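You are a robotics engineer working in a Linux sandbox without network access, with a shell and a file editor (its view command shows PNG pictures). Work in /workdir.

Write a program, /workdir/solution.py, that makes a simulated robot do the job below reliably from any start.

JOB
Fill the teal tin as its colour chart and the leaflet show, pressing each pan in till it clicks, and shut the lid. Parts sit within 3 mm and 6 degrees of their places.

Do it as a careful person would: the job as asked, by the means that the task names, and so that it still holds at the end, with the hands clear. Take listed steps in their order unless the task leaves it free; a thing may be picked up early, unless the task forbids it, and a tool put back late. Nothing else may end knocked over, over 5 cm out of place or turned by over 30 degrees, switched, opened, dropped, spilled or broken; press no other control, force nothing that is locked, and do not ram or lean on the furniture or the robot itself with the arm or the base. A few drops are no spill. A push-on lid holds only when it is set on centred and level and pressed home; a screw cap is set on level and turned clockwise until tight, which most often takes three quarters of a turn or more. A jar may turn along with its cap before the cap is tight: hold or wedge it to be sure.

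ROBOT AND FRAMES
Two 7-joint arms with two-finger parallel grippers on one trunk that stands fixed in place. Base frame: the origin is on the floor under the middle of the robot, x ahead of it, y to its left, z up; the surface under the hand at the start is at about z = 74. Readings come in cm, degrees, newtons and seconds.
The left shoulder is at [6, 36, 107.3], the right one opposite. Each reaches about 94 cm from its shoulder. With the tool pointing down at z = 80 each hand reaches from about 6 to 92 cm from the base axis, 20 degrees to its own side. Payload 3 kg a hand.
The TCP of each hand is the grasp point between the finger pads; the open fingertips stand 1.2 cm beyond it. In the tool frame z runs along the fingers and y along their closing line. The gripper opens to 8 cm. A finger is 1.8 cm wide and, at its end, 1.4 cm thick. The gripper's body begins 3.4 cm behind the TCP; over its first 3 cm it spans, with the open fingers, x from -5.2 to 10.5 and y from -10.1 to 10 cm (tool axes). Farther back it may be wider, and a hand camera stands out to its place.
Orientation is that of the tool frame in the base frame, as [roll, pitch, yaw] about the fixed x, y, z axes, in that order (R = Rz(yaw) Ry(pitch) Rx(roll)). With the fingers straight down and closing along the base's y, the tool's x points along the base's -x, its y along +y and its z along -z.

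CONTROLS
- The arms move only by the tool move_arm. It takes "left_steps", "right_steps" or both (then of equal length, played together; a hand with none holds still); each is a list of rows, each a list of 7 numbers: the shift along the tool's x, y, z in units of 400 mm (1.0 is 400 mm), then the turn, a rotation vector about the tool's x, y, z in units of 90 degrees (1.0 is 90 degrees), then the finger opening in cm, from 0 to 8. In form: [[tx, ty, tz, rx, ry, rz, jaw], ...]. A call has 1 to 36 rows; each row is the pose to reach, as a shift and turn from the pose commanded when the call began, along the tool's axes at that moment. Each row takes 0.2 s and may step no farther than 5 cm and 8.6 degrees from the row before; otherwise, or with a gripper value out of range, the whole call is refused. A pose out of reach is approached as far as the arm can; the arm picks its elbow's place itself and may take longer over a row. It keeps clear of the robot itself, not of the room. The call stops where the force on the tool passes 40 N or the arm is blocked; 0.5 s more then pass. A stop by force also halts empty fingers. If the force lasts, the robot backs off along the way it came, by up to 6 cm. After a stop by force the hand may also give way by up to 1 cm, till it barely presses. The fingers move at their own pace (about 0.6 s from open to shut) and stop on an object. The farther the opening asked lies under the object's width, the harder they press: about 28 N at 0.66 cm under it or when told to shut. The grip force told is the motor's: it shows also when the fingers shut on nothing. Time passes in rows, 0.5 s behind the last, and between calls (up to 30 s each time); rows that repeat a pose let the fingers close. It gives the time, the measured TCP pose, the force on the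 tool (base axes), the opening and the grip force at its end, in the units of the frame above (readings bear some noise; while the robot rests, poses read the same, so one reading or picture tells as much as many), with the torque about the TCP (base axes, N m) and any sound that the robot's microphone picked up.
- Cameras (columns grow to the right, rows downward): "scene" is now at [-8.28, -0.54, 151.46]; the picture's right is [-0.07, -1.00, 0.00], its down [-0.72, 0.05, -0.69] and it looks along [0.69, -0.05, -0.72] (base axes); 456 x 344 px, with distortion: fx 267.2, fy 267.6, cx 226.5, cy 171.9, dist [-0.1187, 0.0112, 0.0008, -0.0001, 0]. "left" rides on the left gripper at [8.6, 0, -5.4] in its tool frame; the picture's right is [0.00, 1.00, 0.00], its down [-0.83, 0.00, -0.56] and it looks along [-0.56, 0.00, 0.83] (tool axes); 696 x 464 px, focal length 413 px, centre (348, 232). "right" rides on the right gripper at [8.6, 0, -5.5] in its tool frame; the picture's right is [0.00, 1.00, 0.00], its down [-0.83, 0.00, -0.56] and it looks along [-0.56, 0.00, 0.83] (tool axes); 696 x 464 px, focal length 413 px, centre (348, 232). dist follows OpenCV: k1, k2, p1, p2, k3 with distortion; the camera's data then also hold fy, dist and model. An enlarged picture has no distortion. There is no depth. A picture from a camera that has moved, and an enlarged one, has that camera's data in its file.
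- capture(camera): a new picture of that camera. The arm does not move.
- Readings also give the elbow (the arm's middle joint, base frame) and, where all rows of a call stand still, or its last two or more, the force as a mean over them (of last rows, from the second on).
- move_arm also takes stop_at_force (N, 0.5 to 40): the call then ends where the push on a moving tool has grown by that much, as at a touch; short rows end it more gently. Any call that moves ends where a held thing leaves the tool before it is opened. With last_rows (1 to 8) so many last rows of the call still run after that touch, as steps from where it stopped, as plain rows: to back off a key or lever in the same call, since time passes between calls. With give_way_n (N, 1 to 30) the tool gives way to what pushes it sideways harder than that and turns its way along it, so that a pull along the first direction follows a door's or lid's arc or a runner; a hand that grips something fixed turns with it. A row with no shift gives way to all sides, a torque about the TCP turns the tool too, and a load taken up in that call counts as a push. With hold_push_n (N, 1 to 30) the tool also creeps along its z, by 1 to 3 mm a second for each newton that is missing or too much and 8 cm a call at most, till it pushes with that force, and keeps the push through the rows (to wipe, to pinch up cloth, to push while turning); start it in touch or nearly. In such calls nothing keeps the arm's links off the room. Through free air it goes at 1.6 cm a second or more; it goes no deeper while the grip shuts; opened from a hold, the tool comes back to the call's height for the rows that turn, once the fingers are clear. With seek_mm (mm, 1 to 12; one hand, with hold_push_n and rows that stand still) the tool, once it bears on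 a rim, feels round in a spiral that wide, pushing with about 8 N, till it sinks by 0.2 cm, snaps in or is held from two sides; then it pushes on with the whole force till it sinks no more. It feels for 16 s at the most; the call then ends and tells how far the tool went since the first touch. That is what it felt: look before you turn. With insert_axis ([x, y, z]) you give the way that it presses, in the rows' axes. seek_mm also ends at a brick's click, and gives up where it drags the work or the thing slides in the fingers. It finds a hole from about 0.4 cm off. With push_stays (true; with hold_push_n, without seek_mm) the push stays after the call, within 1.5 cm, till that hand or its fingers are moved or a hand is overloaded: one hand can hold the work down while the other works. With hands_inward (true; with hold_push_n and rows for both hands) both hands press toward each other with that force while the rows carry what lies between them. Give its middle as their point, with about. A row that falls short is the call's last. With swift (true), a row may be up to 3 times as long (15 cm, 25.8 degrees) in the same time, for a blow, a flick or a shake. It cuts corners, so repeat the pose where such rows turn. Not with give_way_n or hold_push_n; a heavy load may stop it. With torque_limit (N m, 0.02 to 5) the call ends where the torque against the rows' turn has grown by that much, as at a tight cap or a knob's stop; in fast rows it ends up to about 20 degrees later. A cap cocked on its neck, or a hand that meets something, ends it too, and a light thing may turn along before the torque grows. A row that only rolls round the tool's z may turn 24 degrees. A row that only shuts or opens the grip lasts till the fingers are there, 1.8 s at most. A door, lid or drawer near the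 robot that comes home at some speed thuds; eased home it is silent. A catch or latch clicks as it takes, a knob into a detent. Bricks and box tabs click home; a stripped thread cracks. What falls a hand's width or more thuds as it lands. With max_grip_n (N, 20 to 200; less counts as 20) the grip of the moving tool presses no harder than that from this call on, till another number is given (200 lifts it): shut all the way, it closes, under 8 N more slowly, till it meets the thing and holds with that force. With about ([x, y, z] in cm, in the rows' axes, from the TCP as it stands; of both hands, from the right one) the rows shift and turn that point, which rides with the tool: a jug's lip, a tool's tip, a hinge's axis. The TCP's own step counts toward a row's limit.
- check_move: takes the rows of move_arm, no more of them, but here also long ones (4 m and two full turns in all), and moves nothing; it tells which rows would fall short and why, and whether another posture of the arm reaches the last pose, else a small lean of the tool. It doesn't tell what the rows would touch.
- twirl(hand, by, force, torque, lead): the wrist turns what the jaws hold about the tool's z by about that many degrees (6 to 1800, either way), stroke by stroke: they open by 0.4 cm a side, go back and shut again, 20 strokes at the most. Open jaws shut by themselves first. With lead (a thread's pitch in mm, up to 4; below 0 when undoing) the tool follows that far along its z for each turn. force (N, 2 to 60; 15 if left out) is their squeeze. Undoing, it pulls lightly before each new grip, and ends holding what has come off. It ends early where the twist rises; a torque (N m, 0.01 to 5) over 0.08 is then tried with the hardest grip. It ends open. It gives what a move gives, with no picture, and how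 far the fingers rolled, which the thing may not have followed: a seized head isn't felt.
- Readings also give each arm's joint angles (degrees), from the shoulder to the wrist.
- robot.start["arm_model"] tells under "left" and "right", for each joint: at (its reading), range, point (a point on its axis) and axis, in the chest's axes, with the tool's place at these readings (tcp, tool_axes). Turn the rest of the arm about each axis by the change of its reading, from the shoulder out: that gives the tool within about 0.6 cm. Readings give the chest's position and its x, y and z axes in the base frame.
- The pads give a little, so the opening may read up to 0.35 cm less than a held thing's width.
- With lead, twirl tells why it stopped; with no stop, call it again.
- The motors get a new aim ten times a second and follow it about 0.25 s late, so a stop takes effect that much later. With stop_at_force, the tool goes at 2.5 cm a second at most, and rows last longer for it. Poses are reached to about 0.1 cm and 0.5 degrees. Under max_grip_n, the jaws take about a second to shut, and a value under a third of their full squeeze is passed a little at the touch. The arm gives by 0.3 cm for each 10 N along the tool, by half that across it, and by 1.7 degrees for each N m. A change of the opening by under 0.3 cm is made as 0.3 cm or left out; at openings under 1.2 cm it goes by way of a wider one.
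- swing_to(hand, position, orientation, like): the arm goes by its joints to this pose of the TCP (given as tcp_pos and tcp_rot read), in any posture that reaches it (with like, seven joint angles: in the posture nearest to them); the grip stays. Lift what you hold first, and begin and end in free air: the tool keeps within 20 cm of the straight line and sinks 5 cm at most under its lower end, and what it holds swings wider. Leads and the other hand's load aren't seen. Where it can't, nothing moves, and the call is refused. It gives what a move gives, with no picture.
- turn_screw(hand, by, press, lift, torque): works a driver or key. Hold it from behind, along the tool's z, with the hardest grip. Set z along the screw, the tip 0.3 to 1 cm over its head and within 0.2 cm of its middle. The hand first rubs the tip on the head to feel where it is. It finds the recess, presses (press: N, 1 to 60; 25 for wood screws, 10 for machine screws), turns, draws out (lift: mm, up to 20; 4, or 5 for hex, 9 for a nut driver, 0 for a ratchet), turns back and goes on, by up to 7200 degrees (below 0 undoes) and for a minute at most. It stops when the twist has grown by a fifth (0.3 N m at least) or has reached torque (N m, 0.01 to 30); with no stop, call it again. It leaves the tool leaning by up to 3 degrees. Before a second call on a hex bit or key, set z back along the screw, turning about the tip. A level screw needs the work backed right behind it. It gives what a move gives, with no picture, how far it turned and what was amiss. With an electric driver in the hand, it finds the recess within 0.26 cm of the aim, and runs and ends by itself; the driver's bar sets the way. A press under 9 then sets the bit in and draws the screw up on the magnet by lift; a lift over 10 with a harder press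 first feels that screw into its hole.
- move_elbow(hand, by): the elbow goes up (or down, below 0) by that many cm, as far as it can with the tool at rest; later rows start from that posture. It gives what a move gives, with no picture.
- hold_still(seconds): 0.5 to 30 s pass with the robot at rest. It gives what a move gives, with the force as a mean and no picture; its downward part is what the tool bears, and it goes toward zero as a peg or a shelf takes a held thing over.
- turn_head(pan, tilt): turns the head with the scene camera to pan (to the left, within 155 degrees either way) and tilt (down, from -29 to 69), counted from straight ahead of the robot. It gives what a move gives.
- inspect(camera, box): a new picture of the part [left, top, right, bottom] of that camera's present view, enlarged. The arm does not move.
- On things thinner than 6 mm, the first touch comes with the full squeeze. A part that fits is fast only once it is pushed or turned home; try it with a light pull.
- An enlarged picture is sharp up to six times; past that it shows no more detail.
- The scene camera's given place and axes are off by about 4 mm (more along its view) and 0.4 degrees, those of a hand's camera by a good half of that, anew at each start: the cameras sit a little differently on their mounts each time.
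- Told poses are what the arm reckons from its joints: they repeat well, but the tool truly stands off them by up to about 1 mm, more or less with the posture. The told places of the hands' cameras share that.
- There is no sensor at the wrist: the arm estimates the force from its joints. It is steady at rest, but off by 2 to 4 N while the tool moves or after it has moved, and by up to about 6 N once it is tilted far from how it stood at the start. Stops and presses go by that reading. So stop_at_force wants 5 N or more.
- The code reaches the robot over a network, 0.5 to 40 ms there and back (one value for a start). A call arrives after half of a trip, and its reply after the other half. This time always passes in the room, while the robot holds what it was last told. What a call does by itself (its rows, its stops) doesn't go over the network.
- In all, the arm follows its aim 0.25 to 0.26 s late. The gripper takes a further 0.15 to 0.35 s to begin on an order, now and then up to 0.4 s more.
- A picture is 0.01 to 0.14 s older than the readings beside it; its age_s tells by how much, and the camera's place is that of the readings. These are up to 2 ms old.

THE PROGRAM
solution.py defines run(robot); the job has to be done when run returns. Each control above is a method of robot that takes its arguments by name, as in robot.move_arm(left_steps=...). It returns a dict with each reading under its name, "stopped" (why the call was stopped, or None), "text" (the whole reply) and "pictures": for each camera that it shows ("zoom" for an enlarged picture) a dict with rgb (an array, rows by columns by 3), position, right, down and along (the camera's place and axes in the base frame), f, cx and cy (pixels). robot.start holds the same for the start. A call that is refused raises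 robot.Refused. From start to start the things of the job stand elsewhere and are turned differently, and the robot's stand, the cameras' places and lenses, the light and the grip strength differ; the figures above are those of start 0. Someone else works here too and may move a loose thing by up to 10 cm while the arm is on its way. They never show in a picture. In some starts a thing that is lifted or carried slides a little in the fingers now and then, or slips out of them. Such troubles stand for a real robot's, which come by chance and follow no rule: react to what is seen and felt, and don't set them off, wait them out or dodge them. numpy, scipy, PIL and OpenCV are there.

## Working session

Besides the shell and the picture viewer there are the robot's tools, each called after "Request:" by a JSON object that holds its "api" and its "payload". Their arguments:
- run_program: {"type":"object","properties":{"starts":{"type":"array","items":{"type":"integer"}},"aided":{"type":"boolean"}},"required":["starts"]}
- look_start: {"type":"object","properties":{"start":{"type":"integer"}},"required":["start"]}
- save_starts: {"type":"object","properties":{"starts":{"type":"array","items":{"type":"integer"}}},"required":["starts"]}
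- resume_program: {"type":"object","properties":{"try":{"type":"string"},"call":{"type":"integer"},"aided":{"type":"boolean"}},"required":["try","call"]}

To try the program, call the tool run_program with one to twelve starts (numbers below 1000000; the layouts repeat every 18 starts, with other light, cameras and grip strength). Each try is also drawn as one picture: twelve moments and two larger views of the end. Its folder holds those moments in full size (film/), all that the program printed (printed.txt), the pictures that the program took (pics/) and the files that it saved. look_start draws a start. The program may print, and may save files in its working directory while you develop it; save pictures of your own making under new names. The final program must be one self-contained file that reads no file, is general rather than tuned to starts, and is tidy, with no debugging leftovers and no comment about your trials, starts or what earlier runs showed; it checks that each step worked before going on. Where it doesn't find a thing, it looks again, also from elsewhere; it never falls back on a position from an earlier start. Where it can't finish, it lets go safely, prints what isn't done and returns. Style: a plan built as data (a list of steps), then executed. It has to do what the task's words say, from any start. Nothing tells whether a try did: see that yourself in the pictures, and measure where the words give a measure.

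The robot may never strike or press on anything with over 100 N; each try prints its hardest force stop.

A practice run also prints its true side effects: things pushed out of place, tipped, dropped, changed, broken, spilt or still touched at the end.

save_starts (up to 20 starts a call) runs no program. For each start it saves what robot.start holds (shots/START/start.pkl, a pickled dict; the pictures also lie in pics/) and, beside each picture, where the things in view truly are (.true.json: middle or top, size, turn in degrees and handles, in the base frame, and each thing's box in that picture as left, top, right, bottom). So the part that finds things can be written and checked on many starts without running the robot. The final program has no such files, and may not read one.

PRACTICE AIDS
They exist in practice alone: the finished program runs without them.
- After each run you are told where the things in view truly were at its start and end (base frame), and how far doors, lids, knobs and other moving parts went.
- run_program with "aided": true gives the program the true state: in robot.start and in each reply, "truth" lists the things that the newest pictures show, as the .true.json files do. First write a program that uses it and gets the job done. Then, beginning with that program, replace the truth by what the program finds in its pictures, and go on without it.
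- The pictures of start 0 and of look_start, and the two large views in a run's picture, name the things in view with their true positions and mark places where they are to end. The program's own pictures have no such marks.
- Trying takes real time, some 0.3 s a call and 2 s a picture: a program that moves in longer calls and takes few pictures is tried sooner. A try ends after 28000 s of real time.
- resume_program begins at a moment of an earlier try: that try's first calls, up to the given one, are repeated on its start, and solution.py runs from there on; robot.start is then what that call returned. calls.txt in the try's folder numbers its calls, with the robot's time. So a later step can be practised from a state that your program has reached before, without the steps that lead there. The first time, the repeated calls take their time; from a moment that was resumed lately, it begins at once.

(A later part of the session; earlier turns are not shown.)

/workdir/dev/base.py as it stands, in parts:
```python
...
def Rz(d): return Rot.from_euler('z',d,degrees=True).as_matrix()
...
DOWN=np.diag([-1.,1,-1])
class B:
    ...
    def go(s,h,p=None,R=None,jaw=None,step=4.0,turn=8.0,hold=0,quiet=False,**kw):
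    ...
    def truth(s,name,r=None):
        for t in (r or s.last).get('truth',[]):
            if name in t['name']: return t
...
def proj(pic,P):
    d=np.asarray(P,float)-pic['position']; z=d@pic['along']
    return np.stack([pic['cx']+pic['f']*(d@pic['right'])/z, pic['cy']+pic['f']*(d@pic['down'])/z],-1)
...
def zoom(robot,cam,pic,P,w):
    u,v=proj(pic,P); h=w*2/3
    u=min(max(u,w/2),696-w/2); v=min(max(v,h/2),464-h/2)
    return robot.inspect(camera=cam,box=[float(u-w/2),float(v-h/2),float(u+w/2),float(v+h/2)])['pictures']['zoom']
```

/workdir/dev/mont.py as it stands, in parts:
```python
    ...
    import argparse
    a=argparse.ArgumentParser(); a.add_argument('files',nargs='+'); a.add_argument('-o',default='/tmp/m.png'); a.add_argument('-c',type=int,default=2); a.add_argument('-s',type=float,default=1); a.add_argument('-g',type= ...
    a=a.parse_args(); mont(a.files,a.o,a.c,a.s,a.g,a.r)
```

View /tmp/m1.png

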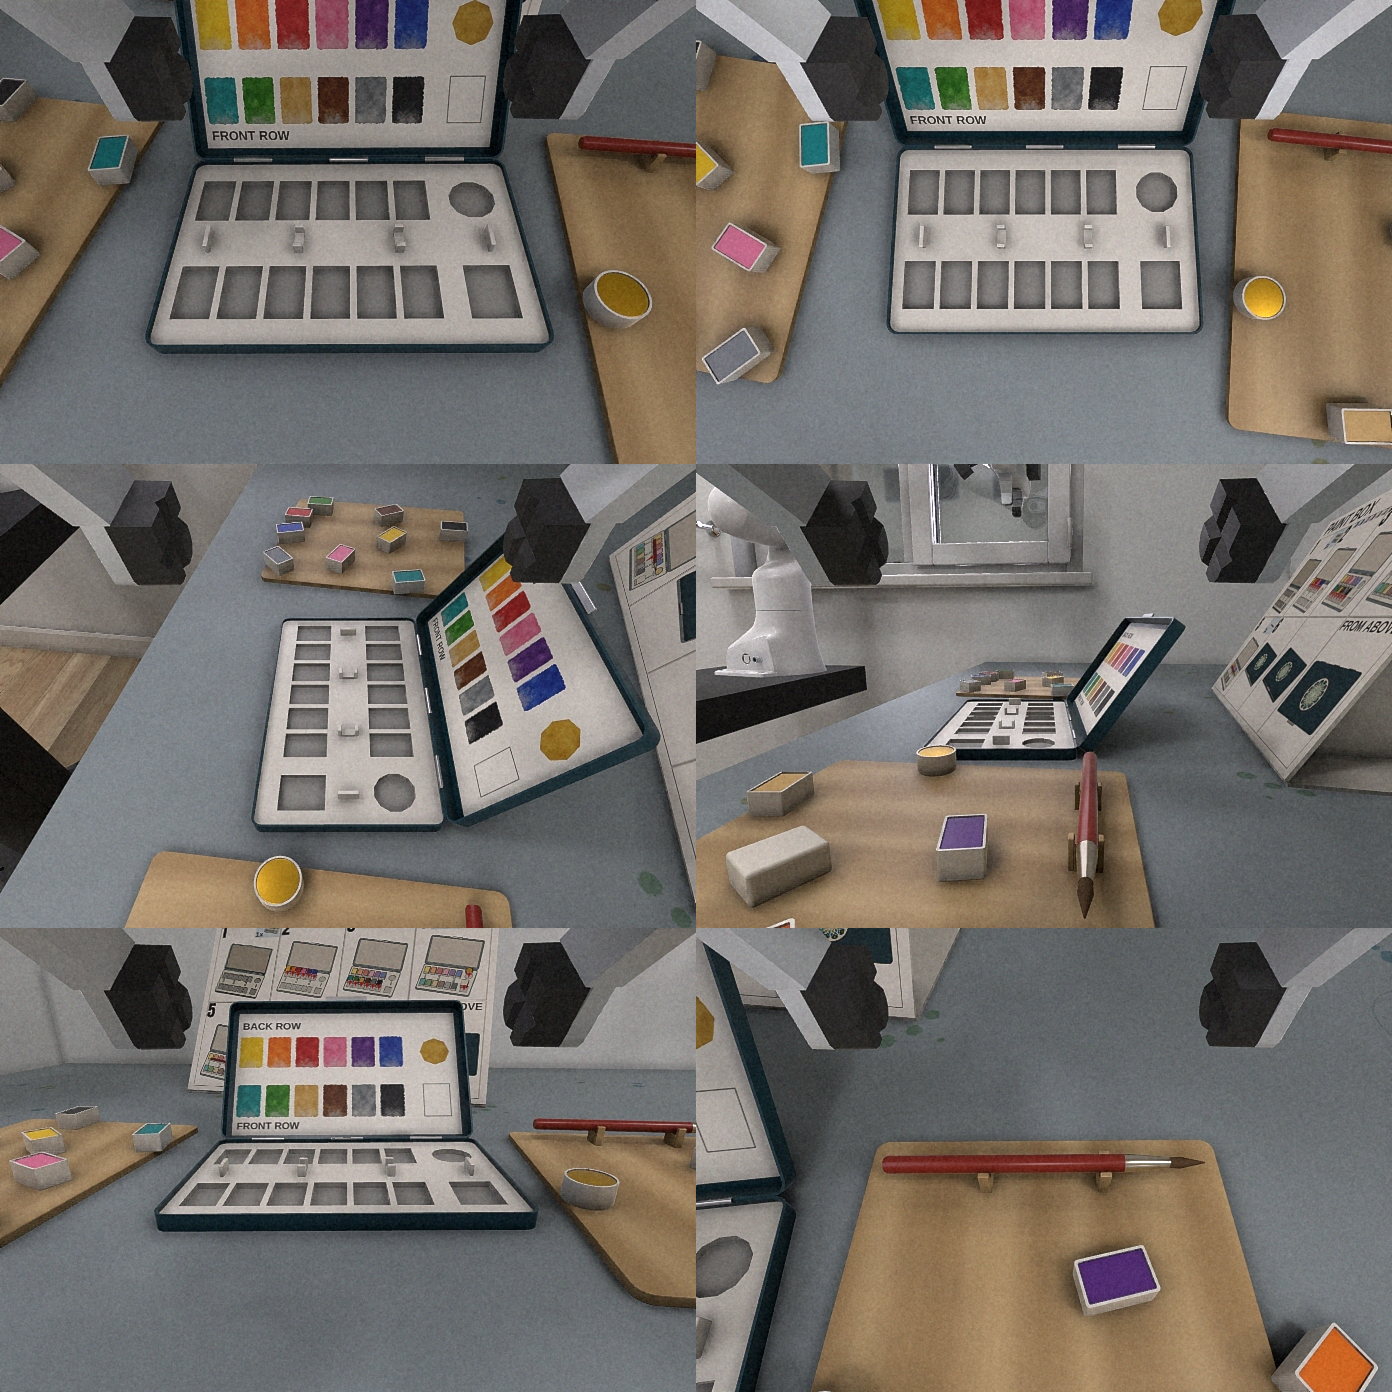

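View /tmp/m2.png

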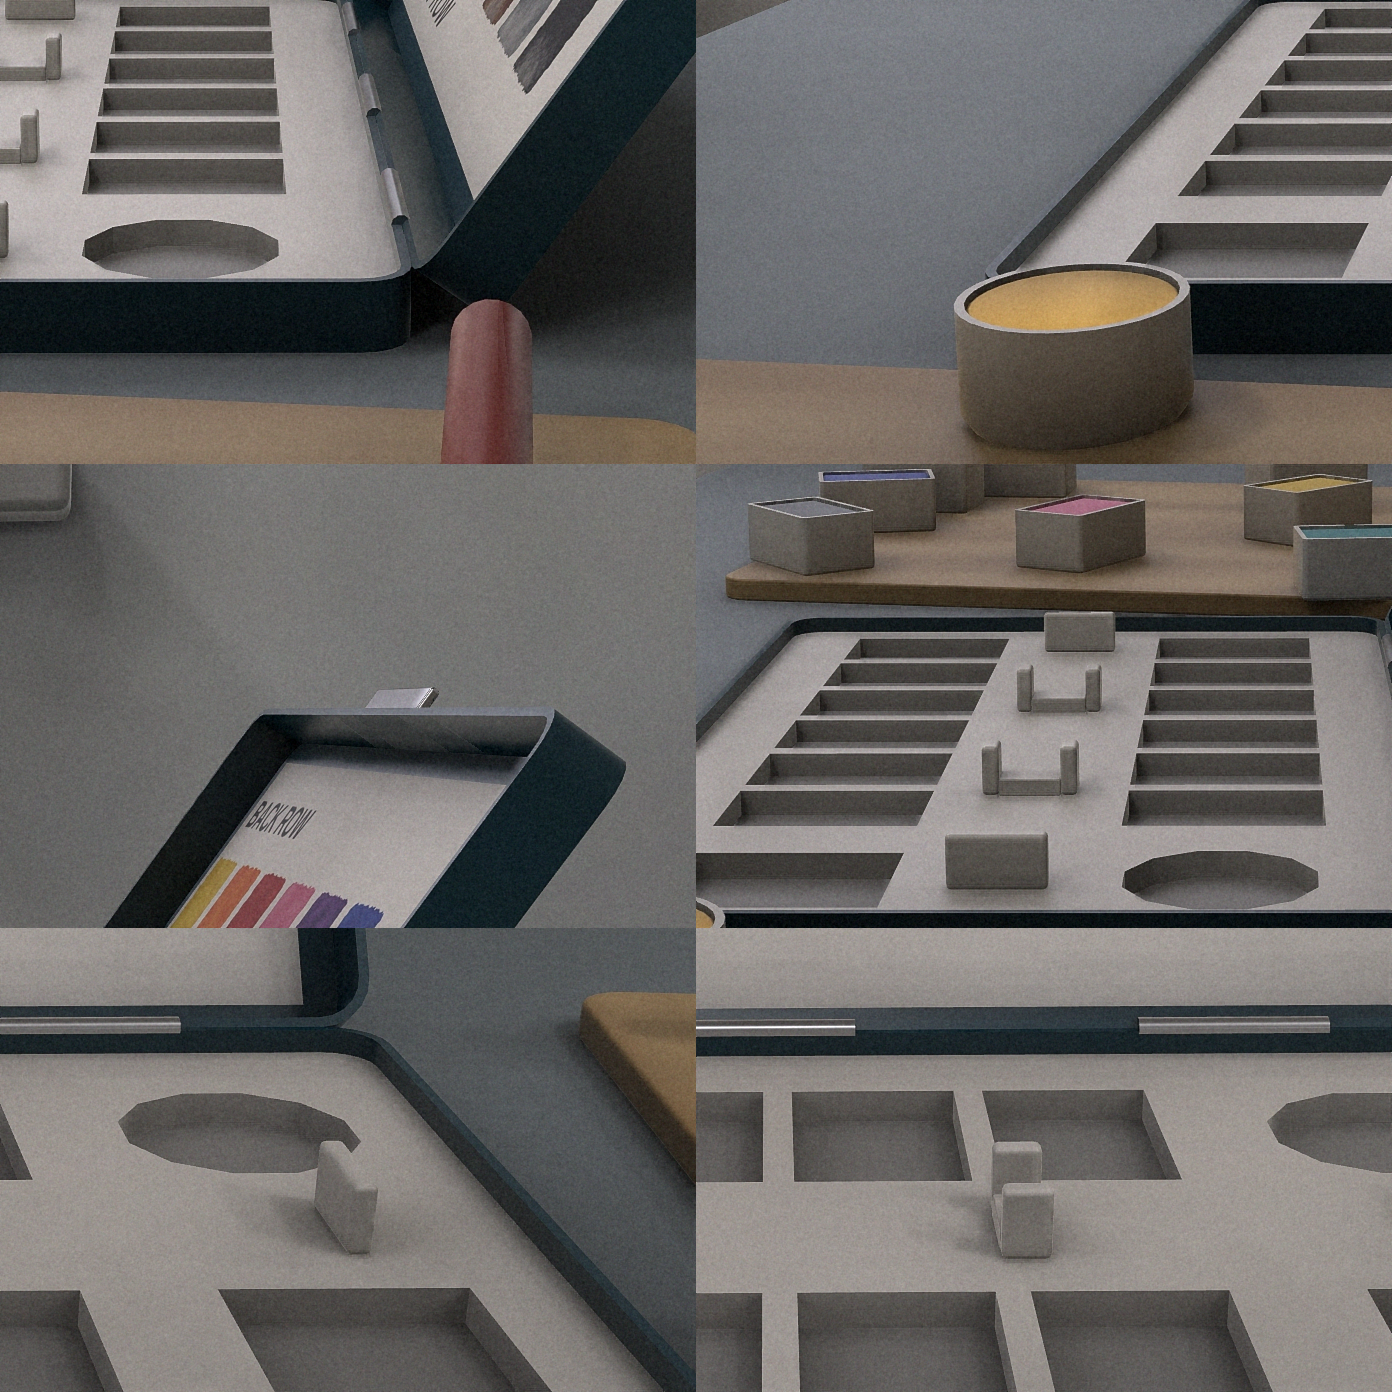

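View /tmp/m3.png

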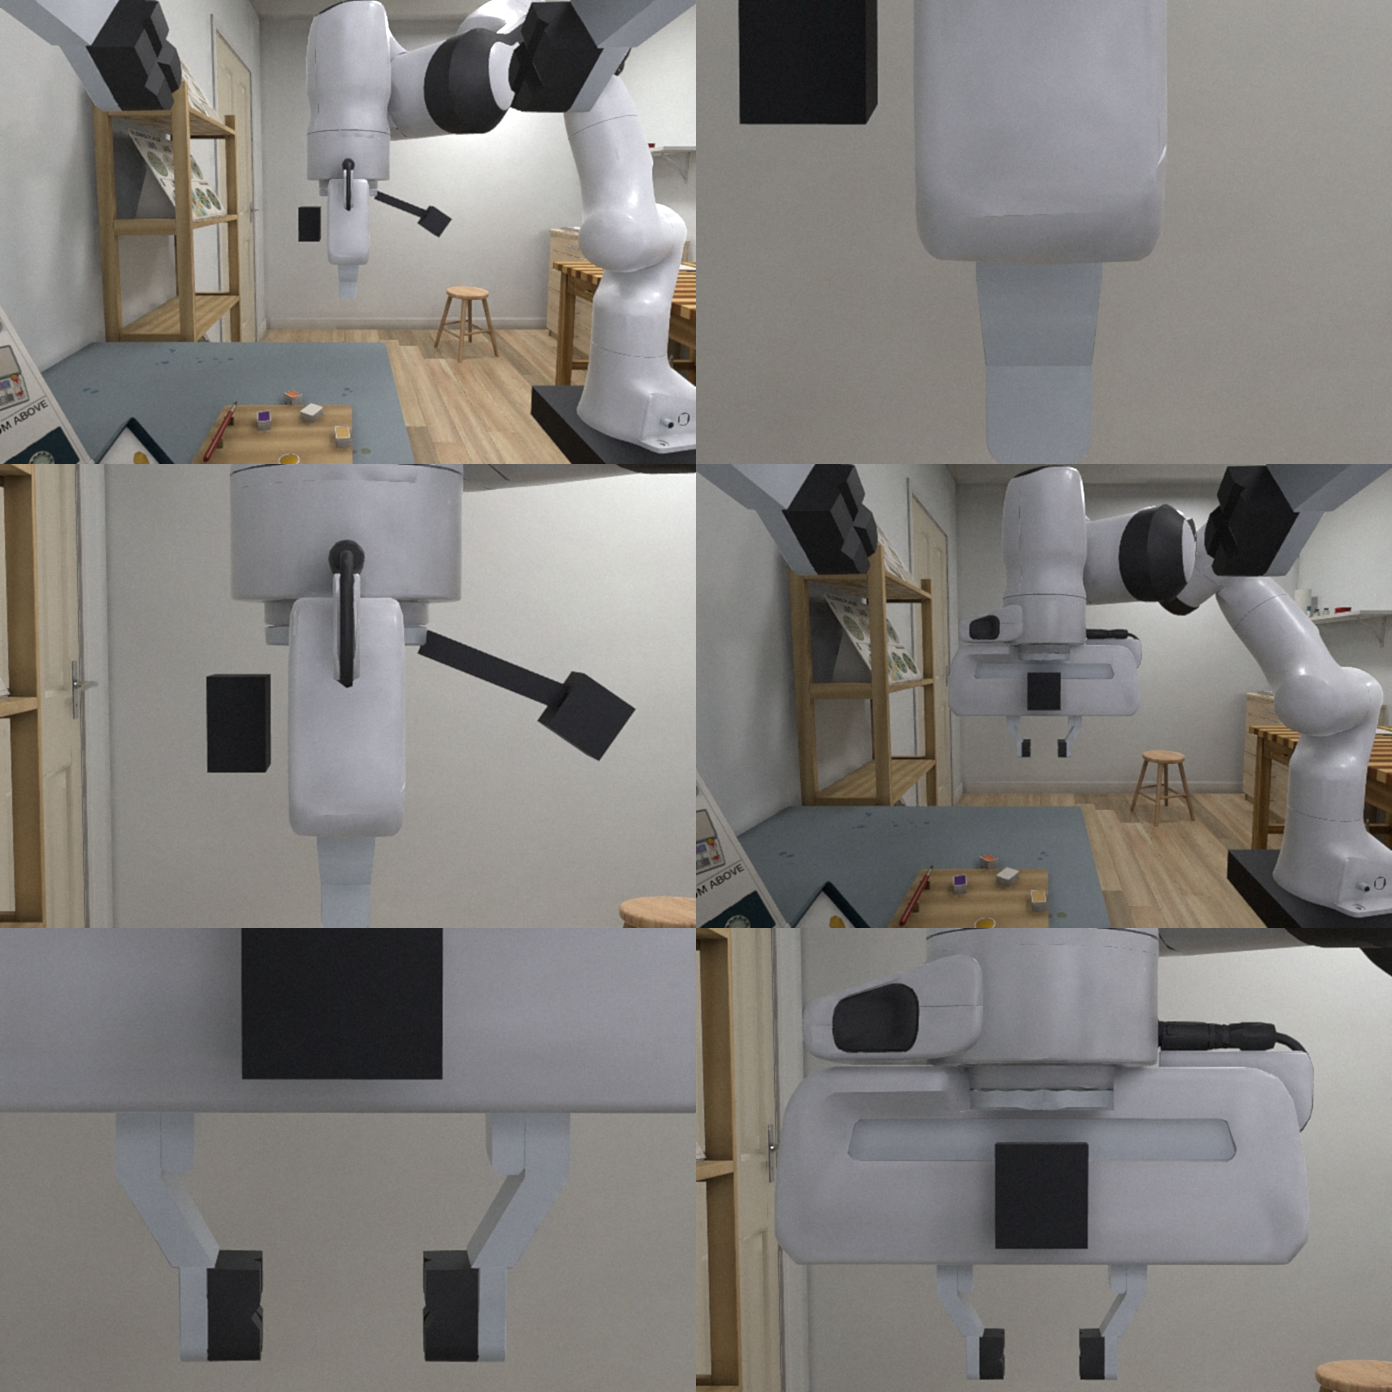

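View /tmp/m4.png

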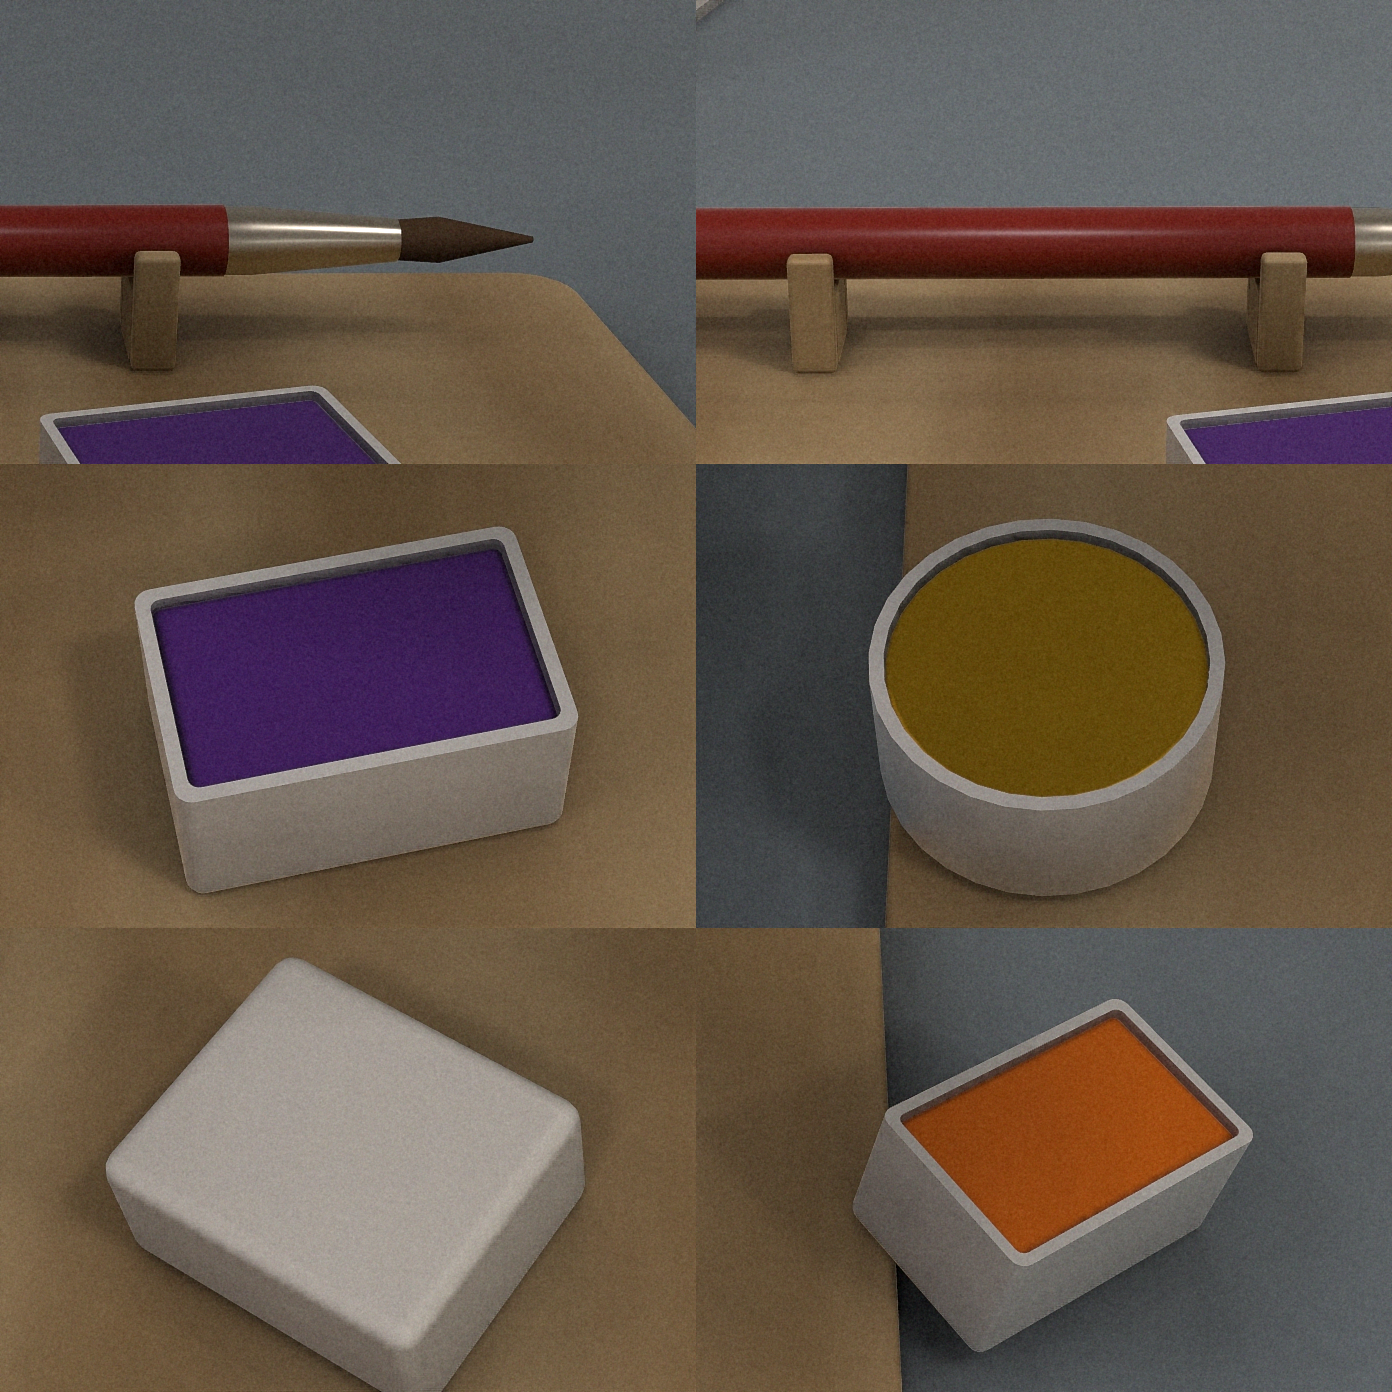

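```bash
cd /workdir; cat > /tmp/a.py <<'E'
import sys; sys.path.insert(0,'dev')
from base import *
S=pickle.load(open('runs/004_start0/survey.pkl','rb'))
for i,(tag,h,r,p) in enumerate(S): print(i,tag,p['position'],p['f'],p['cx'],p['cy'],p['right'])
C=np.array([66.1,-6.3,0]); R=Rz(-83)
def rect(pic,z,s=50,W=12.5,H=8):
    u,v=np.meshgrid(np.arange(-W,W,1/s),np.arange(H,-H,-1/s))
    P=C+np.stack([u,v,0*u+z],-1)@R.T
    uv=proj(pic,P).astype(np.float32)
    return cv2.remap(pic['rgb'],uv[...,0]-.5,uv[...,1]-.5,cv2.INTER_LINEAR)
ims=[]
for tag in ['az','bz','cz']:
    m=None
    for t,h,r,p in S:
        if t==tag:
            a=rect(p,75.1); m=a if m is None else np.where(cv2.erode(m,np.ones((3,3))).sum(-1,keepdims=True)>0,m,a)
    ims.append(m); cv2.imwrite(f'/tmp/r_{tag}.png',m[...,::-1])
cv2.imwrite('/tmp/m.png',np.clip(np.vstack(ims[:2])[...,::-1]*1.5,0,255).astype(np.uint8))
# edges
for m in ims:
    g=m.astype(float).mean(-1)
    def edges(prof,x0,sgn):
        d=np.gradient(cv2.GaussianBlur(prof[None],(0,0),1.0)[0]); out=[]
        for i in range(2,len(d)-2):
            a=abs(d[i])
            if a>2.2 and a>=abs(d[i-1]) and a>abs(d[i+1]):
                o=0.5*(abs(d[i-1])-abs(d[i+1]))/(abs(d[i-1])-2*a+abs(d[i+1]))
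                out.append(f"{x0+sgn*(i+o)/50:.2f}{'+' if d[i]>0 else '-'}")
        return ' '.join(out)
    for y in (3.2,-4): print('row',y,edges(g[int((8-y)*50)-10:int((8-y)*50)+10].mean(0),-12.5,1))
    for x in (-8.8,-0.6,4.8,8.6): print('col',x,edges(g[:,int((12.5+x)*50)-10:int((12.5+x)*50)+10].mean(1),8,-1))
    print()
E
python3 /tmp/a.py
```

```text
0 a [51.54 -8.04 97.07] 413.1 348.0 232.0 [-1.202e-01  9.927e-01  3.000e-04]
1 az [51.54 -8.04 97.07] 1436.8 768.5 405.2 [-1.201e-01  9.927e-01  3.000e-04]
2 az [51.54 -8.04 97.07] 1436.8 350.1 405.9 [-1.201e-01  9.927e-01  4.000e-04]
3 az [51.54 -8.04 97.07] 1436.8 -68.7 406.6 [-1.201e-01  9.927e-01  4.000e-04]
4 az [51.54 -8.05 97.07] 1437.5 708.9 83.9 [-1.201e-01  9.927e-01  4.000e-04]
5 az [51.54 -8.05 97.07] 1437.5 349.0 84.6 [-1.201e-01  9.927e-01  4.000e-04]
6 az [51.54 -8.05 97.07] 1437.5 -10.4 85.0 [-1.200e-01  9.927e-01  5.000e-04]
7 b [ 61.32  -6.9  105.22] 413.1 348.0 232.0 [-0.1226  0.9925  0.    ]
8 bz [ 61.32  -6.9  105.22] 1437.5 689.4 406.9 [-1.225e-01  9.925e-01  1.000e-04]
9 bz [ 61.32  -6.9  105.22] 1436.8 347.3 406.6 [-1.225e-01  9.925e-01  1.000e-04]
10 bz [ 61.32  -6.9  105.22] 1437.5 5.6 406.5 [-1.225e-01  9.925e-01  1.000e-04]
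11 bz [ 61.32  -6.9  105.22] 1436.8 676.7 75.8 [-0.1225  0.9925  0.    ]
12 bz [ 61.32  -6.9  105.22] 1437.5 347.7 75.6 [-0.1225  0.9925  0.    ]
13 bz [ 61.32  -6.9  105.22] 1437.5 18.8 75.2 [-0.1225  0.9925  0.    ]
14 c [ 68.8  -28.83 103.51] 413.1 348.0 232.0 [-9.927e-01 -1.208e-01 -6.000e-04]
15 cz [ 68.8  -28.83 103.51] 1437.5 190.0 479.3 [-9.927e-01 -1.208e-01 -6.000e-04]
16 cz [ 68.8  -28.83 103.51] 1437.5 209.1 231.8 [-9.927e-01 -1.208e-01 -5.000e-04]
17 cz [ 68.79 -28.84 103.51] 1436.8 224.2 38.6 [-9.927e-01 -1.208e-01 -6.000e-04]
18 cz [ 68.79 -28.84 103.52] 1436.8 508.7 479.0 [-9.927e-01 -1.208e-01 -6.000e-04]
19 cz [ 68.79 -28.84 103.52] 1436.8 488.9 231.7 [-9.927e-01 -1.208e-01 -6.000e-04]
20 cz [ 68.79 -28.84 103.52] 1437.5 473.3 38.3 [-9.927e-01 -1.207e-01 -6.000e-04]
21 cz [ 68.79 -28.84 103.52] 1437.5 1161.3 381.8 [-9.927e-01 -1.207e-01 -6.000e-04]
22 d [ 75.69 -51.86  86.41] 413.1 348.0 232.0 [-0.9926 -0.1215 -0.003 ]
23 dz [ 75.69 -51.87  86.4 ] 2478.5 481.8 498.1 [-0.9926 -0.1216 -0.0031]
24 dz [ 75.69 -51.87  86.4 ] 2478.5 -326.4 495.7 [-0.9926 -0.1216 -0.003 ]
25 dz [ 75.69 -51.87  86.39] 2478.5 920.4 -256.1 [-0.9926 -0.1216 -0.003 ]
26 dz [ 75.69 -51.87  86.39] 2478.5 138.6 328.9 [-0.9926 -0.1216 -0.0029]
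27 e [38.31 -9.77 86.38] 413.1 348.0 232.0 [-1.188e-01  9.929e-01  1.000e-04]
28 ez [38.31 -9.77 86.38] 2476.4 1078.2 232.0 [-1.188e-01  9.929e-01  2.000e-04]
29 ez [38.31 -9.77 86.38] 2478.5 625.2 232.3 [-1.189e-01  9.929e-01  2.000e-04]
30 ez [38.31 -9.76 86.38] 2476.4 47.1 233.2 [-1.190e-01  9.929e-01  2.000e-04]
31 ez [38.31 -9.76 86.38] 2478.5 -408.0 233.5 [-1.190e-01  9.929e-01  2.000e-04]
32 f [ 63.27 -30.53  94.49] 413.1 348.0 232.0 [3.e-04 1.e+00 8.e-04]
33 fz [ 63.27 -30.53  94.49] 1796.9 835.2 231.6 [3.e-04 1.e+00 8.e-04]
34 fz [ 63.27 -30.53  94.49] 1796.4 346.3 231.8 [3.e-04 1.e+00 8.e-04]
35 fz [ 63.27 -30.53  94.49] 1796.4 -142.1 232.2 [3.e-04 1.e+00 8.e-04]
36 g [ 52.23 -30.57  85.15] 413.1 348.0 232.0 [-0.0016  1.     -0.0033]
37 gz [ 52.23 -30.57  85.15] 1796.9 774.3 237.7 [-0.0015  1.     -0.0034]
38 gz [ 52.23 -30.57  85.15] 1796.4 343.7 236.1 [-0.0015  1.     -0.0034]
39 gz [ 52.23 -30.57  85.15] 1796.4 -87.3 234.4 [-0.0015  1.     -0.0034]
40 h [ 59.36 -33.7   90.35] 413.1 348.0 232.0 [-0.0035  1.     -0.0043]
41 hz [ 59.36 -33.7   90.35] 2052.2 344.5 239.9 [-0.0035  1.     -0.0043]
42 i [ 53.39 -21.91  90.3 ] 413.1 348.0 232.0 [-0.0027  1.     -0.0046]
43 iz [ 53.39 -21.91  90.3 ] 2053.6 342.0 241.2 [-0.0027  1.     -0.0046]
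44 j [ 52.22 -39.05  92.02] 413.1 348.0 232.0 [-0.003   1.     -0.0047]
45 jz [ 52.22 -39.05  92.02] 2053.6 22.9 419.2 [-0.003   1.     -0.0047]
46 jz [ 52.22 -39.05  92.02] 2052.2 634.1 85.9 [-0.003   1.     -0.0047]
47 k [ 55.03  34.88 114.55] 413.1 348.0 232.0 [1.     0.0015 0.0013]
48 kz [ 55.03  34.87 114.56] 2478.5 354.0 399.1 [1.     0.0015 0.0013]
49 kz [ 55.02  34.87 114.56] 1150.0 350.5 183.0 [1.     0.0015 0.0014]
50 l [ 55.02  34.87 114.57] 413.1 348.0 232.0 [1.     0.0017 0.0014]
51 lz [ 55.02  34.87 114.57] 2478.5 354.0 399.7 [1.     0.0017 0.0014]
52 lz [ 55.02  34.87 114.57] 1150.0 350.5 183.3 [1.     0.0017 0.0014]
row 3.2 -11.21- -10.88+ -10.10- -7.85+ -7.46- -5.21+ -4.81- -4.71- -2.56+ -2.16- 0.08+ 0.49- 2.74+ 3.14- 5.29+ 5.40+ 6.87- 9.93+ 10.81- 11.01- 11.34+
row -4 -11.21- -10.89+ -10.11- -7.86+ -7.46- -5.22+ -4.82- -4.73- -2.57+ -2.17- 0.08+ 0.48- 2.73+ 3.13- 5.29+ 5.39+ 6.96- 9.83+ 10.81- 10.90- 11.00- 11.33+
col -8.8 6.76- 6.27+ 4.70- 1.28+ -1.20+ -2.15- -5.46- -5.57+ -6.92- -7.03- -7.21-
col -0.6 7.10+ 7.01+ 6.92- 6.84+ 6.77- 6.60- 6.31+ 4.74- 1.65+ 1.31+ -2.13- -5.56+ -6.91- -7.01- -7.19-
col 4.8 7.02+ 6.32+ 4.75- 1.32+ -2.12- -5.55+ -6.88- -7.00- -7.21-
col 8.6 7.06+ 6.89+ 6.82- 6.34+ 4.57- 1.52+ -1.13+ -2.10- -5.56+ -6.87- -7.00- -7.19-

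row 3.2 -11.23- -11.08+ -10.95+ -10.16- -7.90+ -7.50- -7.39- -5.23+ -4.83- -4.77- -2.56+ -2.15- 0.11+ 0.51- 2.77+ 3.18- 5.38+ 5.45+ 6.93- 9.86+ 10.00+ 10.87- 10.98- 11.09- 11.37+
row -4 -11.23- -10.95+ -10.16- -7.89+ -7.49- -5.23+ -4.83- -2.56+ -2.15- -0.11- 0.12+ 0.52- 2.78+ 3.19- 5.38+ 5.46+ 7.04- 9.92+ 10.87- 10.99- 11.10- 11.38+
col -8.8 6.68+ 6.55+ 4.97- 4.82- 1.61- 1.52+ -0.94+ -1.96- -5.22- -5.40+ -6.76- -6.83- -7.02- -7.17+
col -0.6 7.01+ 6.84+ 6.78- 6.67- 6.55+ 4.97- 4.83- 1.52+ -1.96- -5.22- -5.40+ -6.75- -6.84- -7.02- -7.17+
col 4.8 6.99+ 6.69+ 6.56+ 4.98- 1.69- 1.52+ -1.95- -5.10- -5.22- -5.40+ -6.74- -6.84- -7.02- -7.16+
col 8.6 7.02+ 6.87+ 6.81- 6.57+ 4.79- 4.66- 1.93- 1.72+ -1.94- -5.22- -5.40+ -6.83- -7.02- -7.16+

row 3.2 -11.05- -10.91- -10.50+ -10.23+ -9.70- -7.47+ -7.06- -4.82+ -4.40- -2.16+ -1.75- 0.51+ 0.90- 3.16+ 3.57- 5.82+ 7.30- 7.53- 10.36+ 11.30- 11.45- 11.87+ 11.93-
row -4 -10.87- -10.47+ -10.15+ -9.70- -9.15+ -7.44+ -7.04- -6.59+ -4.79+ -4.40- -3.99+ -2.13+ -1.74- 0.52+ 0.92- 3.18+ 3.58- 5.83+ 7.40- 7.71+ 10.27+ 11.31- 11.46- 11.87-
col -8.8 7.11+ 7.00+ 6.83+ 6.75+ 6.49+ 6.08- 5.17- 5.09- 1.92- 1.74+ 0.81- 0.76+ -0.80+ -1.72- -4.89- -5.15+ -6.59- -6.73- -6.81+
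col -0.6 7.14+ 7.01+ 6.93- 6.81- 6.74+ 5.67+ 5.17- 5.10- 1.92- 1.73+ -1.73- -4.83- -5.16+ -6.50- -6.60- -6.74- -6.97+
col 4.8 6.82+ 6.74+ 5.16- 5.08- 1.87- 1.73+ -1.72- -4.93- -5.16+ -6.48- -6.60- -6.74- -6.82- -6.98+
col 8.6 7.13+ 6.98+ 6.83+ 6.74+ 4.96- 2.05- 1.92+ -1.72- -4.83- -4.94- -5.11+ -5.18+ -6.56- -6.62- -6.74- -6.83- -6.98+
```

View /tmp/m.png

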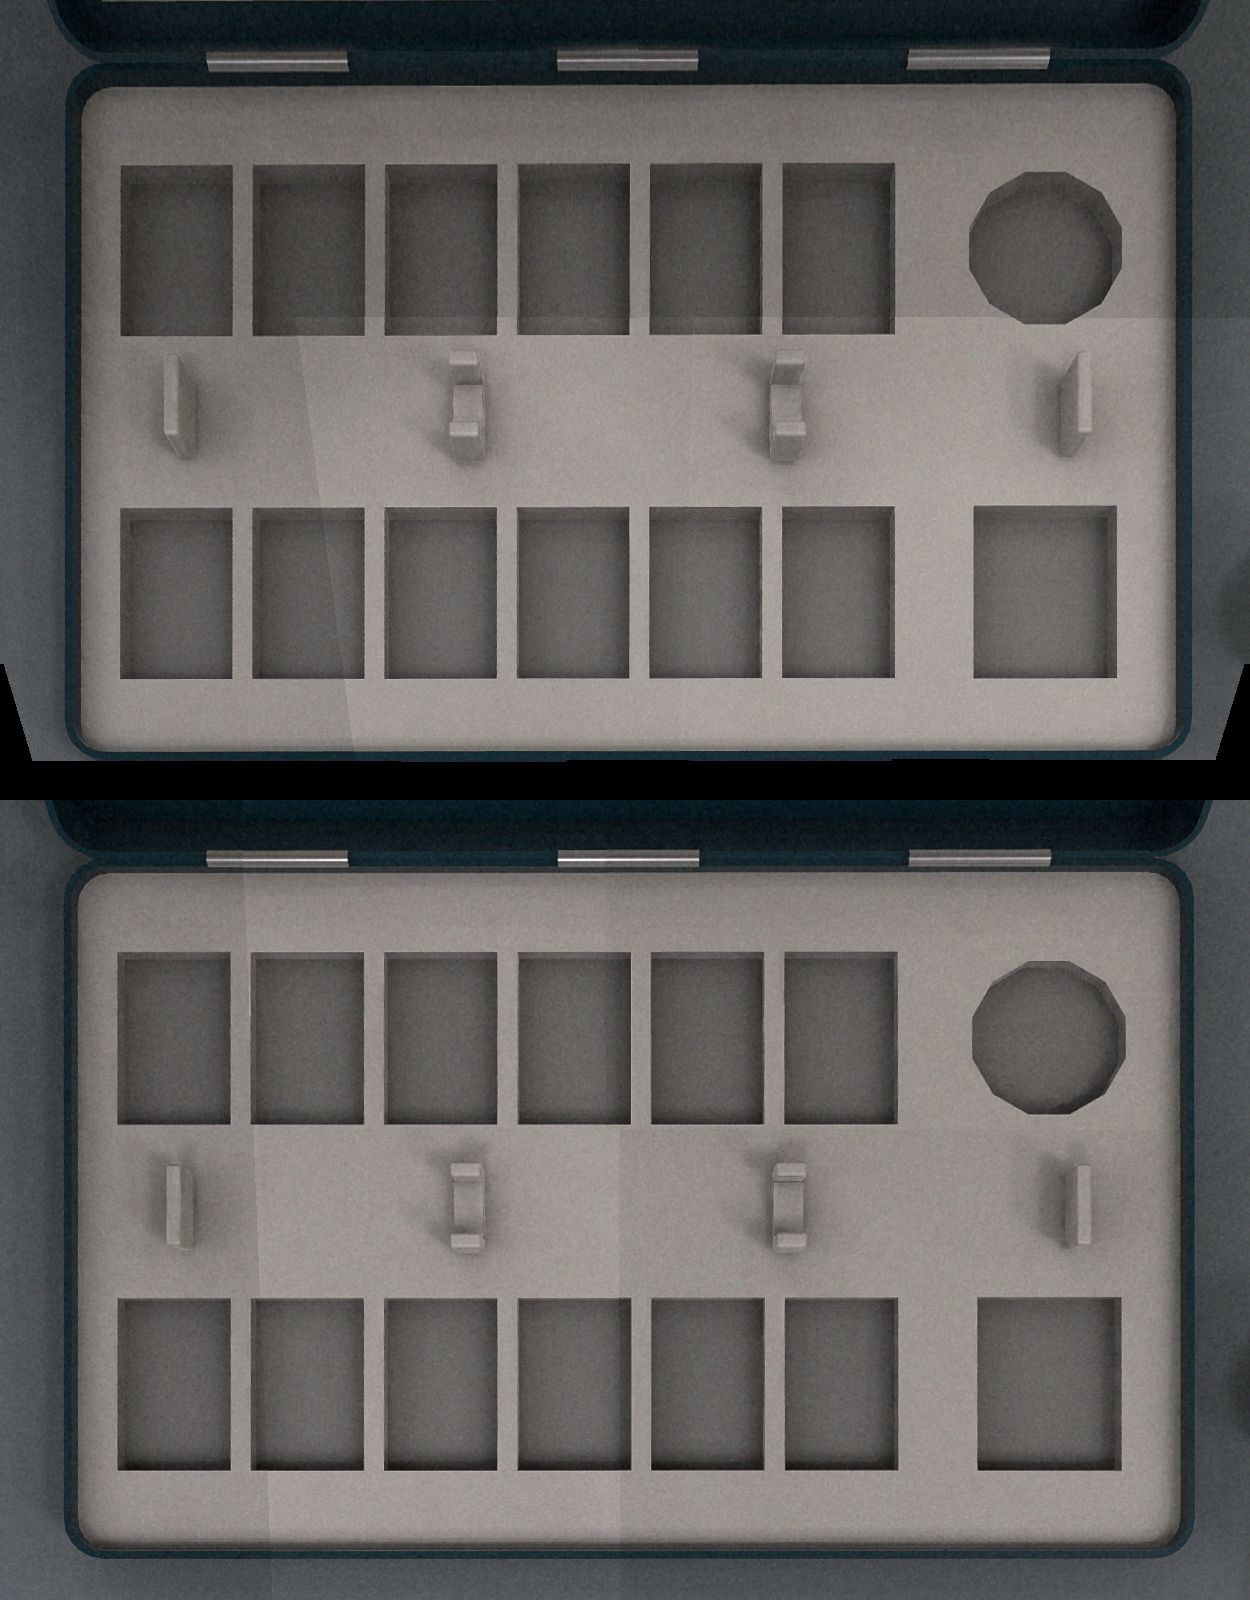

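```bash
cd /workdir; cat > /tmp/e.py <<'E'
def run(robot):
    b=B(robot); h='right'
    def tr(*names):
        r=robot.capture(camera=h)
        for n in names: print('   ',b.truth(n,r))
        return r['pictures'][h]
    C=np.array([66.1,-6.3,0]); T=lambda u,v,z: C+Rz(-83)@np.array([u,v,z])
    for name,pos,yaw,well,off in [('purple',[69.5,-33.7],-77,(1.57,3.46),(0,0)),('beige',[55.9,-29.0],-84,(-1.09,3.46),(0.15,0.1))]:
        R=Rz(yaw)@DOWN
        b.go(h,[*pos,82],R,jaw=3.2,hold=2)
        b.go(h,[*pos,76.9],R,hold=2)
        tr(name)
        b.go(h,jaw=0,hold=3)
        tr(name)
        b.go(h,[*pos,82])
        R=Rz(7)@DOWN
        w=np.array(well)+off
        b.go(h,T(*w,82),R)
        b.go(h,T(*w,77.9),R,hold=2)
        pic=tr(name,'tin'); zoom(robot,h,pic,T(*w,75.6),260)
        for z in np.arange(77.5,76.3,-0.1):
            r=b.go(h,T(*w,z),R,hold=2)
            if r['right_contact_force'][2]>20: break
        pic=tr(name,'tin'); zoom(robot,h,pic,T(*w,75.6),260)
        b.go(h,jaw=3.2,hold=3)
        b.go(h,T(*w,80),R)
        pic=tr(name,'tin'); zoom(robot,h,pic,T(*w,75.6),200)
        b.go(h,jaw=0,hold=3)
        b.go(h,T(*w,78.2),R)
        for z in np.arange(78,76.0,-0.15):
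            r=b.go(h,T(*w,z),R,hold=2)
            if r['right_contact_force'][2]>25: break
        b.go(h,T(*w,82),R)
        pic=tr(name,'tin'); zoom(robot,h,pic,T(*w,75.6),200)
    # drag tin
    b.go(h,T(-2.42,-3.46,80),R,jaw=6.4,hold=2)
    b.go(h,T(-2.42,-3.46,75.85),R,hold=2)
    b.go(h,jaw=0,hold=3)
    tr('tin')
    b.go(h,T(-2.42,-11,75.85),R,step=1,hold=2)
    b.go(h,jaw=6.4,hold=3)
    b.go(h,T(-2.42,-11,86),R)
    tr('tin')
E
cat dev/base.py /tmp/e.py > solution.py; cat > dev/pr.sh <<'E'
d=$(ls -d /workdir/runs/* | tail -${1:-1} | head -1); echo $d; sed -e 's/\["[a-z]* joints allow[^]]*\]"\]//; s/, "[a-z]* joints allow[^]]*\]"//' $d/printed.txt | sed -e 's/ j \[[^]]*\]//; s/([0-9]* rows [0-9.]*s)//' | cut -c1-${2:-330}
E
chmod +x dev/pr.sh
```

```text
(no output)
```

Request:
{"api": "run_program", "payload": {"starts": [0], "aided": true}}

```text
start 0: the program ran to its end; ended at 105 s after 104 calls; force stops 0; side effects: none; picture: runs/005_start0/film.png
truly, at the start (base frame, cm): teal tin middle [66.1, -6.3, 74.8], turned -83.0 degrees; white eraser middle [61.5, -36.1, 75.4], turned 149.0 degrees; travel brush middle [75.6, -30.5, 76.2], turned -90.0 degrees; large green pan middle [58.2, 27.8, 75.4], turned -89.0 degrees; large red pan middle [55.9, 24.4, 75.4], turned -93.0 degrees; large grey pan middle [55.4, 13.9, 75.4], turned -136.0 degrees; large blue pan middle [55.5, 20.3, 75.4], turned -72.0 degrees; large yellow pan middle [68.6, 20.0, 75.4], turned 144.0 degrees; large brown pan middle [67.9, 26.3, 75.4], turned 121.0 degrees; large pink pan middle [62.7, 15.1, 75.4], turned -23.0 degrees; large black pan middle [76.4, 23.0, 75.4], turned -91.0 degrees; large teal pan middle [70.9, 11.4, 75.4], turned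 -77.0 degrees; large purple pan middle [69.5, -33.7, 75.4], turned -167.0 degrees; large beige pan middle [55.9, -29.0, 75.4], turned 6.0 degrees; large orange pan middle [65.7, -42.1, 75.1], turned 37.0 degrees; round gold pan middle [63.5, -21.9, 75.4], turned -114.0 degrees
truly, at the end (base frame, cm): teal tin middle [58.8, -7.2, 74.8], turned -83.0 degrees; white eraser middle [61.5, -36.1, 75.4], turned 149.0 degrees; travel brush middle [75.6, -30.5, 76.2], turned -90.0 degrees; large green pan middle [58.2, 27.8, 75.4], turned -89.0 degrees; large red pan middle [55.9, 24.4, 75.4], turned -93.0 degrees; large grey pan middle [55.4, 13.9, 75.4], turned -136.0 degrees; large blue pan middle [55.5, 20.3, 75.4], turned -72.0 degrees; large yellow pan middle [68.6, 20.0, 75.4], turned 144.0 degrees; large brown pan middle [67.9, 26.3, 75.4], turned 121.0 degrees; large pink pan middle [62.7, 15.1, 75.4], turned -23.0 degrees; large black pan middle [76.4, 23.0, 75.4], turned -91.0 degrees; large teal pan middle [70.9, 11.4, 75.4], turned -77.0 degrees; large purple pan middle [62.5, -8.4, 75.1], turned -83.0 degrees; large beige pan middle [62.2, -5.7, 75.3], turned 98.0 degrees; large orange pan middle [65.7, -42.1, 75.1], turned 37.0 degrees; round gold pan middle [63.5, -21.9, 75.4], turned -114.0 degrees
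ints allow a turn about the tool's z of: [120.0, -250.0]"]
right aim [69.52 -4.93 82.  ] at [69.48, -4.97, 81.97] [-179.9, 0.0, -173.0] F [2.0, -1.8, 0.1] T [0.14, 0.29, 0.11] o 0.0 22.2 j [17.0, 46.6, 10.9, 87.8, -11.1, 46.7, 25.2] t 95.1 (2 rows 0.4s) None ["right joints allow a turn about the tool's z of: [120.0, -250.0]"]
    {'name': 'large beige pan', 'centre': [69.6, -4.7, 75.3], 'size': [2.2, 3.4, 1.6], 'yaw': 99.0, 'tilt': 14, 'foot_top_z': [74.3, 76.4]}
    {'name': 'teal tin', 'centre': [66.2, -6.1, 74.8], 'size': [22.6, 14.0, 1.6], 'yaw': -83.0, 'tilt': 0, 'foot_top_z': [74.0, 75.6]}
right aim [62.37 -4.32 80.  ] at [62.32, -4.35, 80.01] [179.8, -0.1, -173.1] F [2.8, -1.0, 0.1] T [0.15, 0.33, 0.04] o 6.39 0.0 j [18.7, 39.8, 11.2, 104.1, -11.5, 37.2, 29.6] t 96.4 (4 rows 0.3s) None ["right joints allow a turn about the tool's z of: [130.0, -260.0]"]
right aim [62.37 -4.32 75.85] at [62.36, -4.34, 75.88] [179.8, -0.1, -173.1] F [0.6, -2.5, -0.2] T [0.29, 0.22, 0.0] o 6.39 0.1 j [19.5, 44.8, 10.0, 102.3, -12.4, 33.9, 30.1] t 97.7 (4 rows 0.3s) None ["right joints allow a turn about the tool's z of: [130.0, -260.0]"]
right aim [62.37 -4.32 75.85] at [62.37, -4.33, 75.82] [179.9, -0.1, -173.0] F [-0.5, -2.0, -0.3] T [0.31, 0.06, -0.05] o 5.78 27.6 j [19.5, 44.9, 10.0, 102.3, -12.4, 33.9, 30.0] t 99.4 (4 rows 0.8s) None ["right joints allow a turn about the tool's z of: [130.0, -260.0]"]
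    {'name': 'teal tin', 'centre': [66.3, -6.3, 74.8], 'size': [22.6, 14.0, 1.6], 'yaw': -83.0, 'tilt': 0, 'foot_top_z': [74.0, 75.6]}
right aim [54.89 -5.24 75.85] at [54.86, -5.22, 75.82] [179.8, -0.1, -173.0] F [2.2, -2.2, 0.1] T [0.29, 0.39, 0.11] o 5.78 28.2 j [21.4, 36.9, 9.7, 118.6, -13.2, 25.5, 34.1] t 101.9 (10 rows 1.4s) None ["right joints allow a turn about the tool's z of: [130.0, -270.0]"]
right aim [54.89 -5.24 75.85] at [54.86, -5.22, 75.82] [179.8, -0.1, -173.0] F [2.7, -2.6, -0.3] T [0.25, 0.45, 0.14] o 6.36 0.1 j [21.4, 36.8, 9.7, 118.6, -13.2, 25.5, 34.2] t 103.6 (4 rows 0.5s) None ["right joints allow a turn about the tool's z of: [130.0, -270.0]"]
right aim [54.89 -5.24 86.  ] at [54.82, -5.26, 85.99] [179.8, 0.0, -173.0] F [-0.8, -2.3, -0.4] T [0.2, 0.07, 0.06] o 6.36 0.1 j [18.7, 23.5, 13.4, 121.6, -8.8, 35.7, 31.2] t 104.8 (3 rows 0.5s) None ["right joints allow a turn about the tool's z of: [130.0, -270.0]"]
    {'name': 'teal tin', 'centre': [58.8, -7.2, 74.8], 'size': [22.6, 14.0, 1.6], 'yaw': -83.0, 'tilt': 0, 'foot_top_z': [74.0, 75.6]}
```

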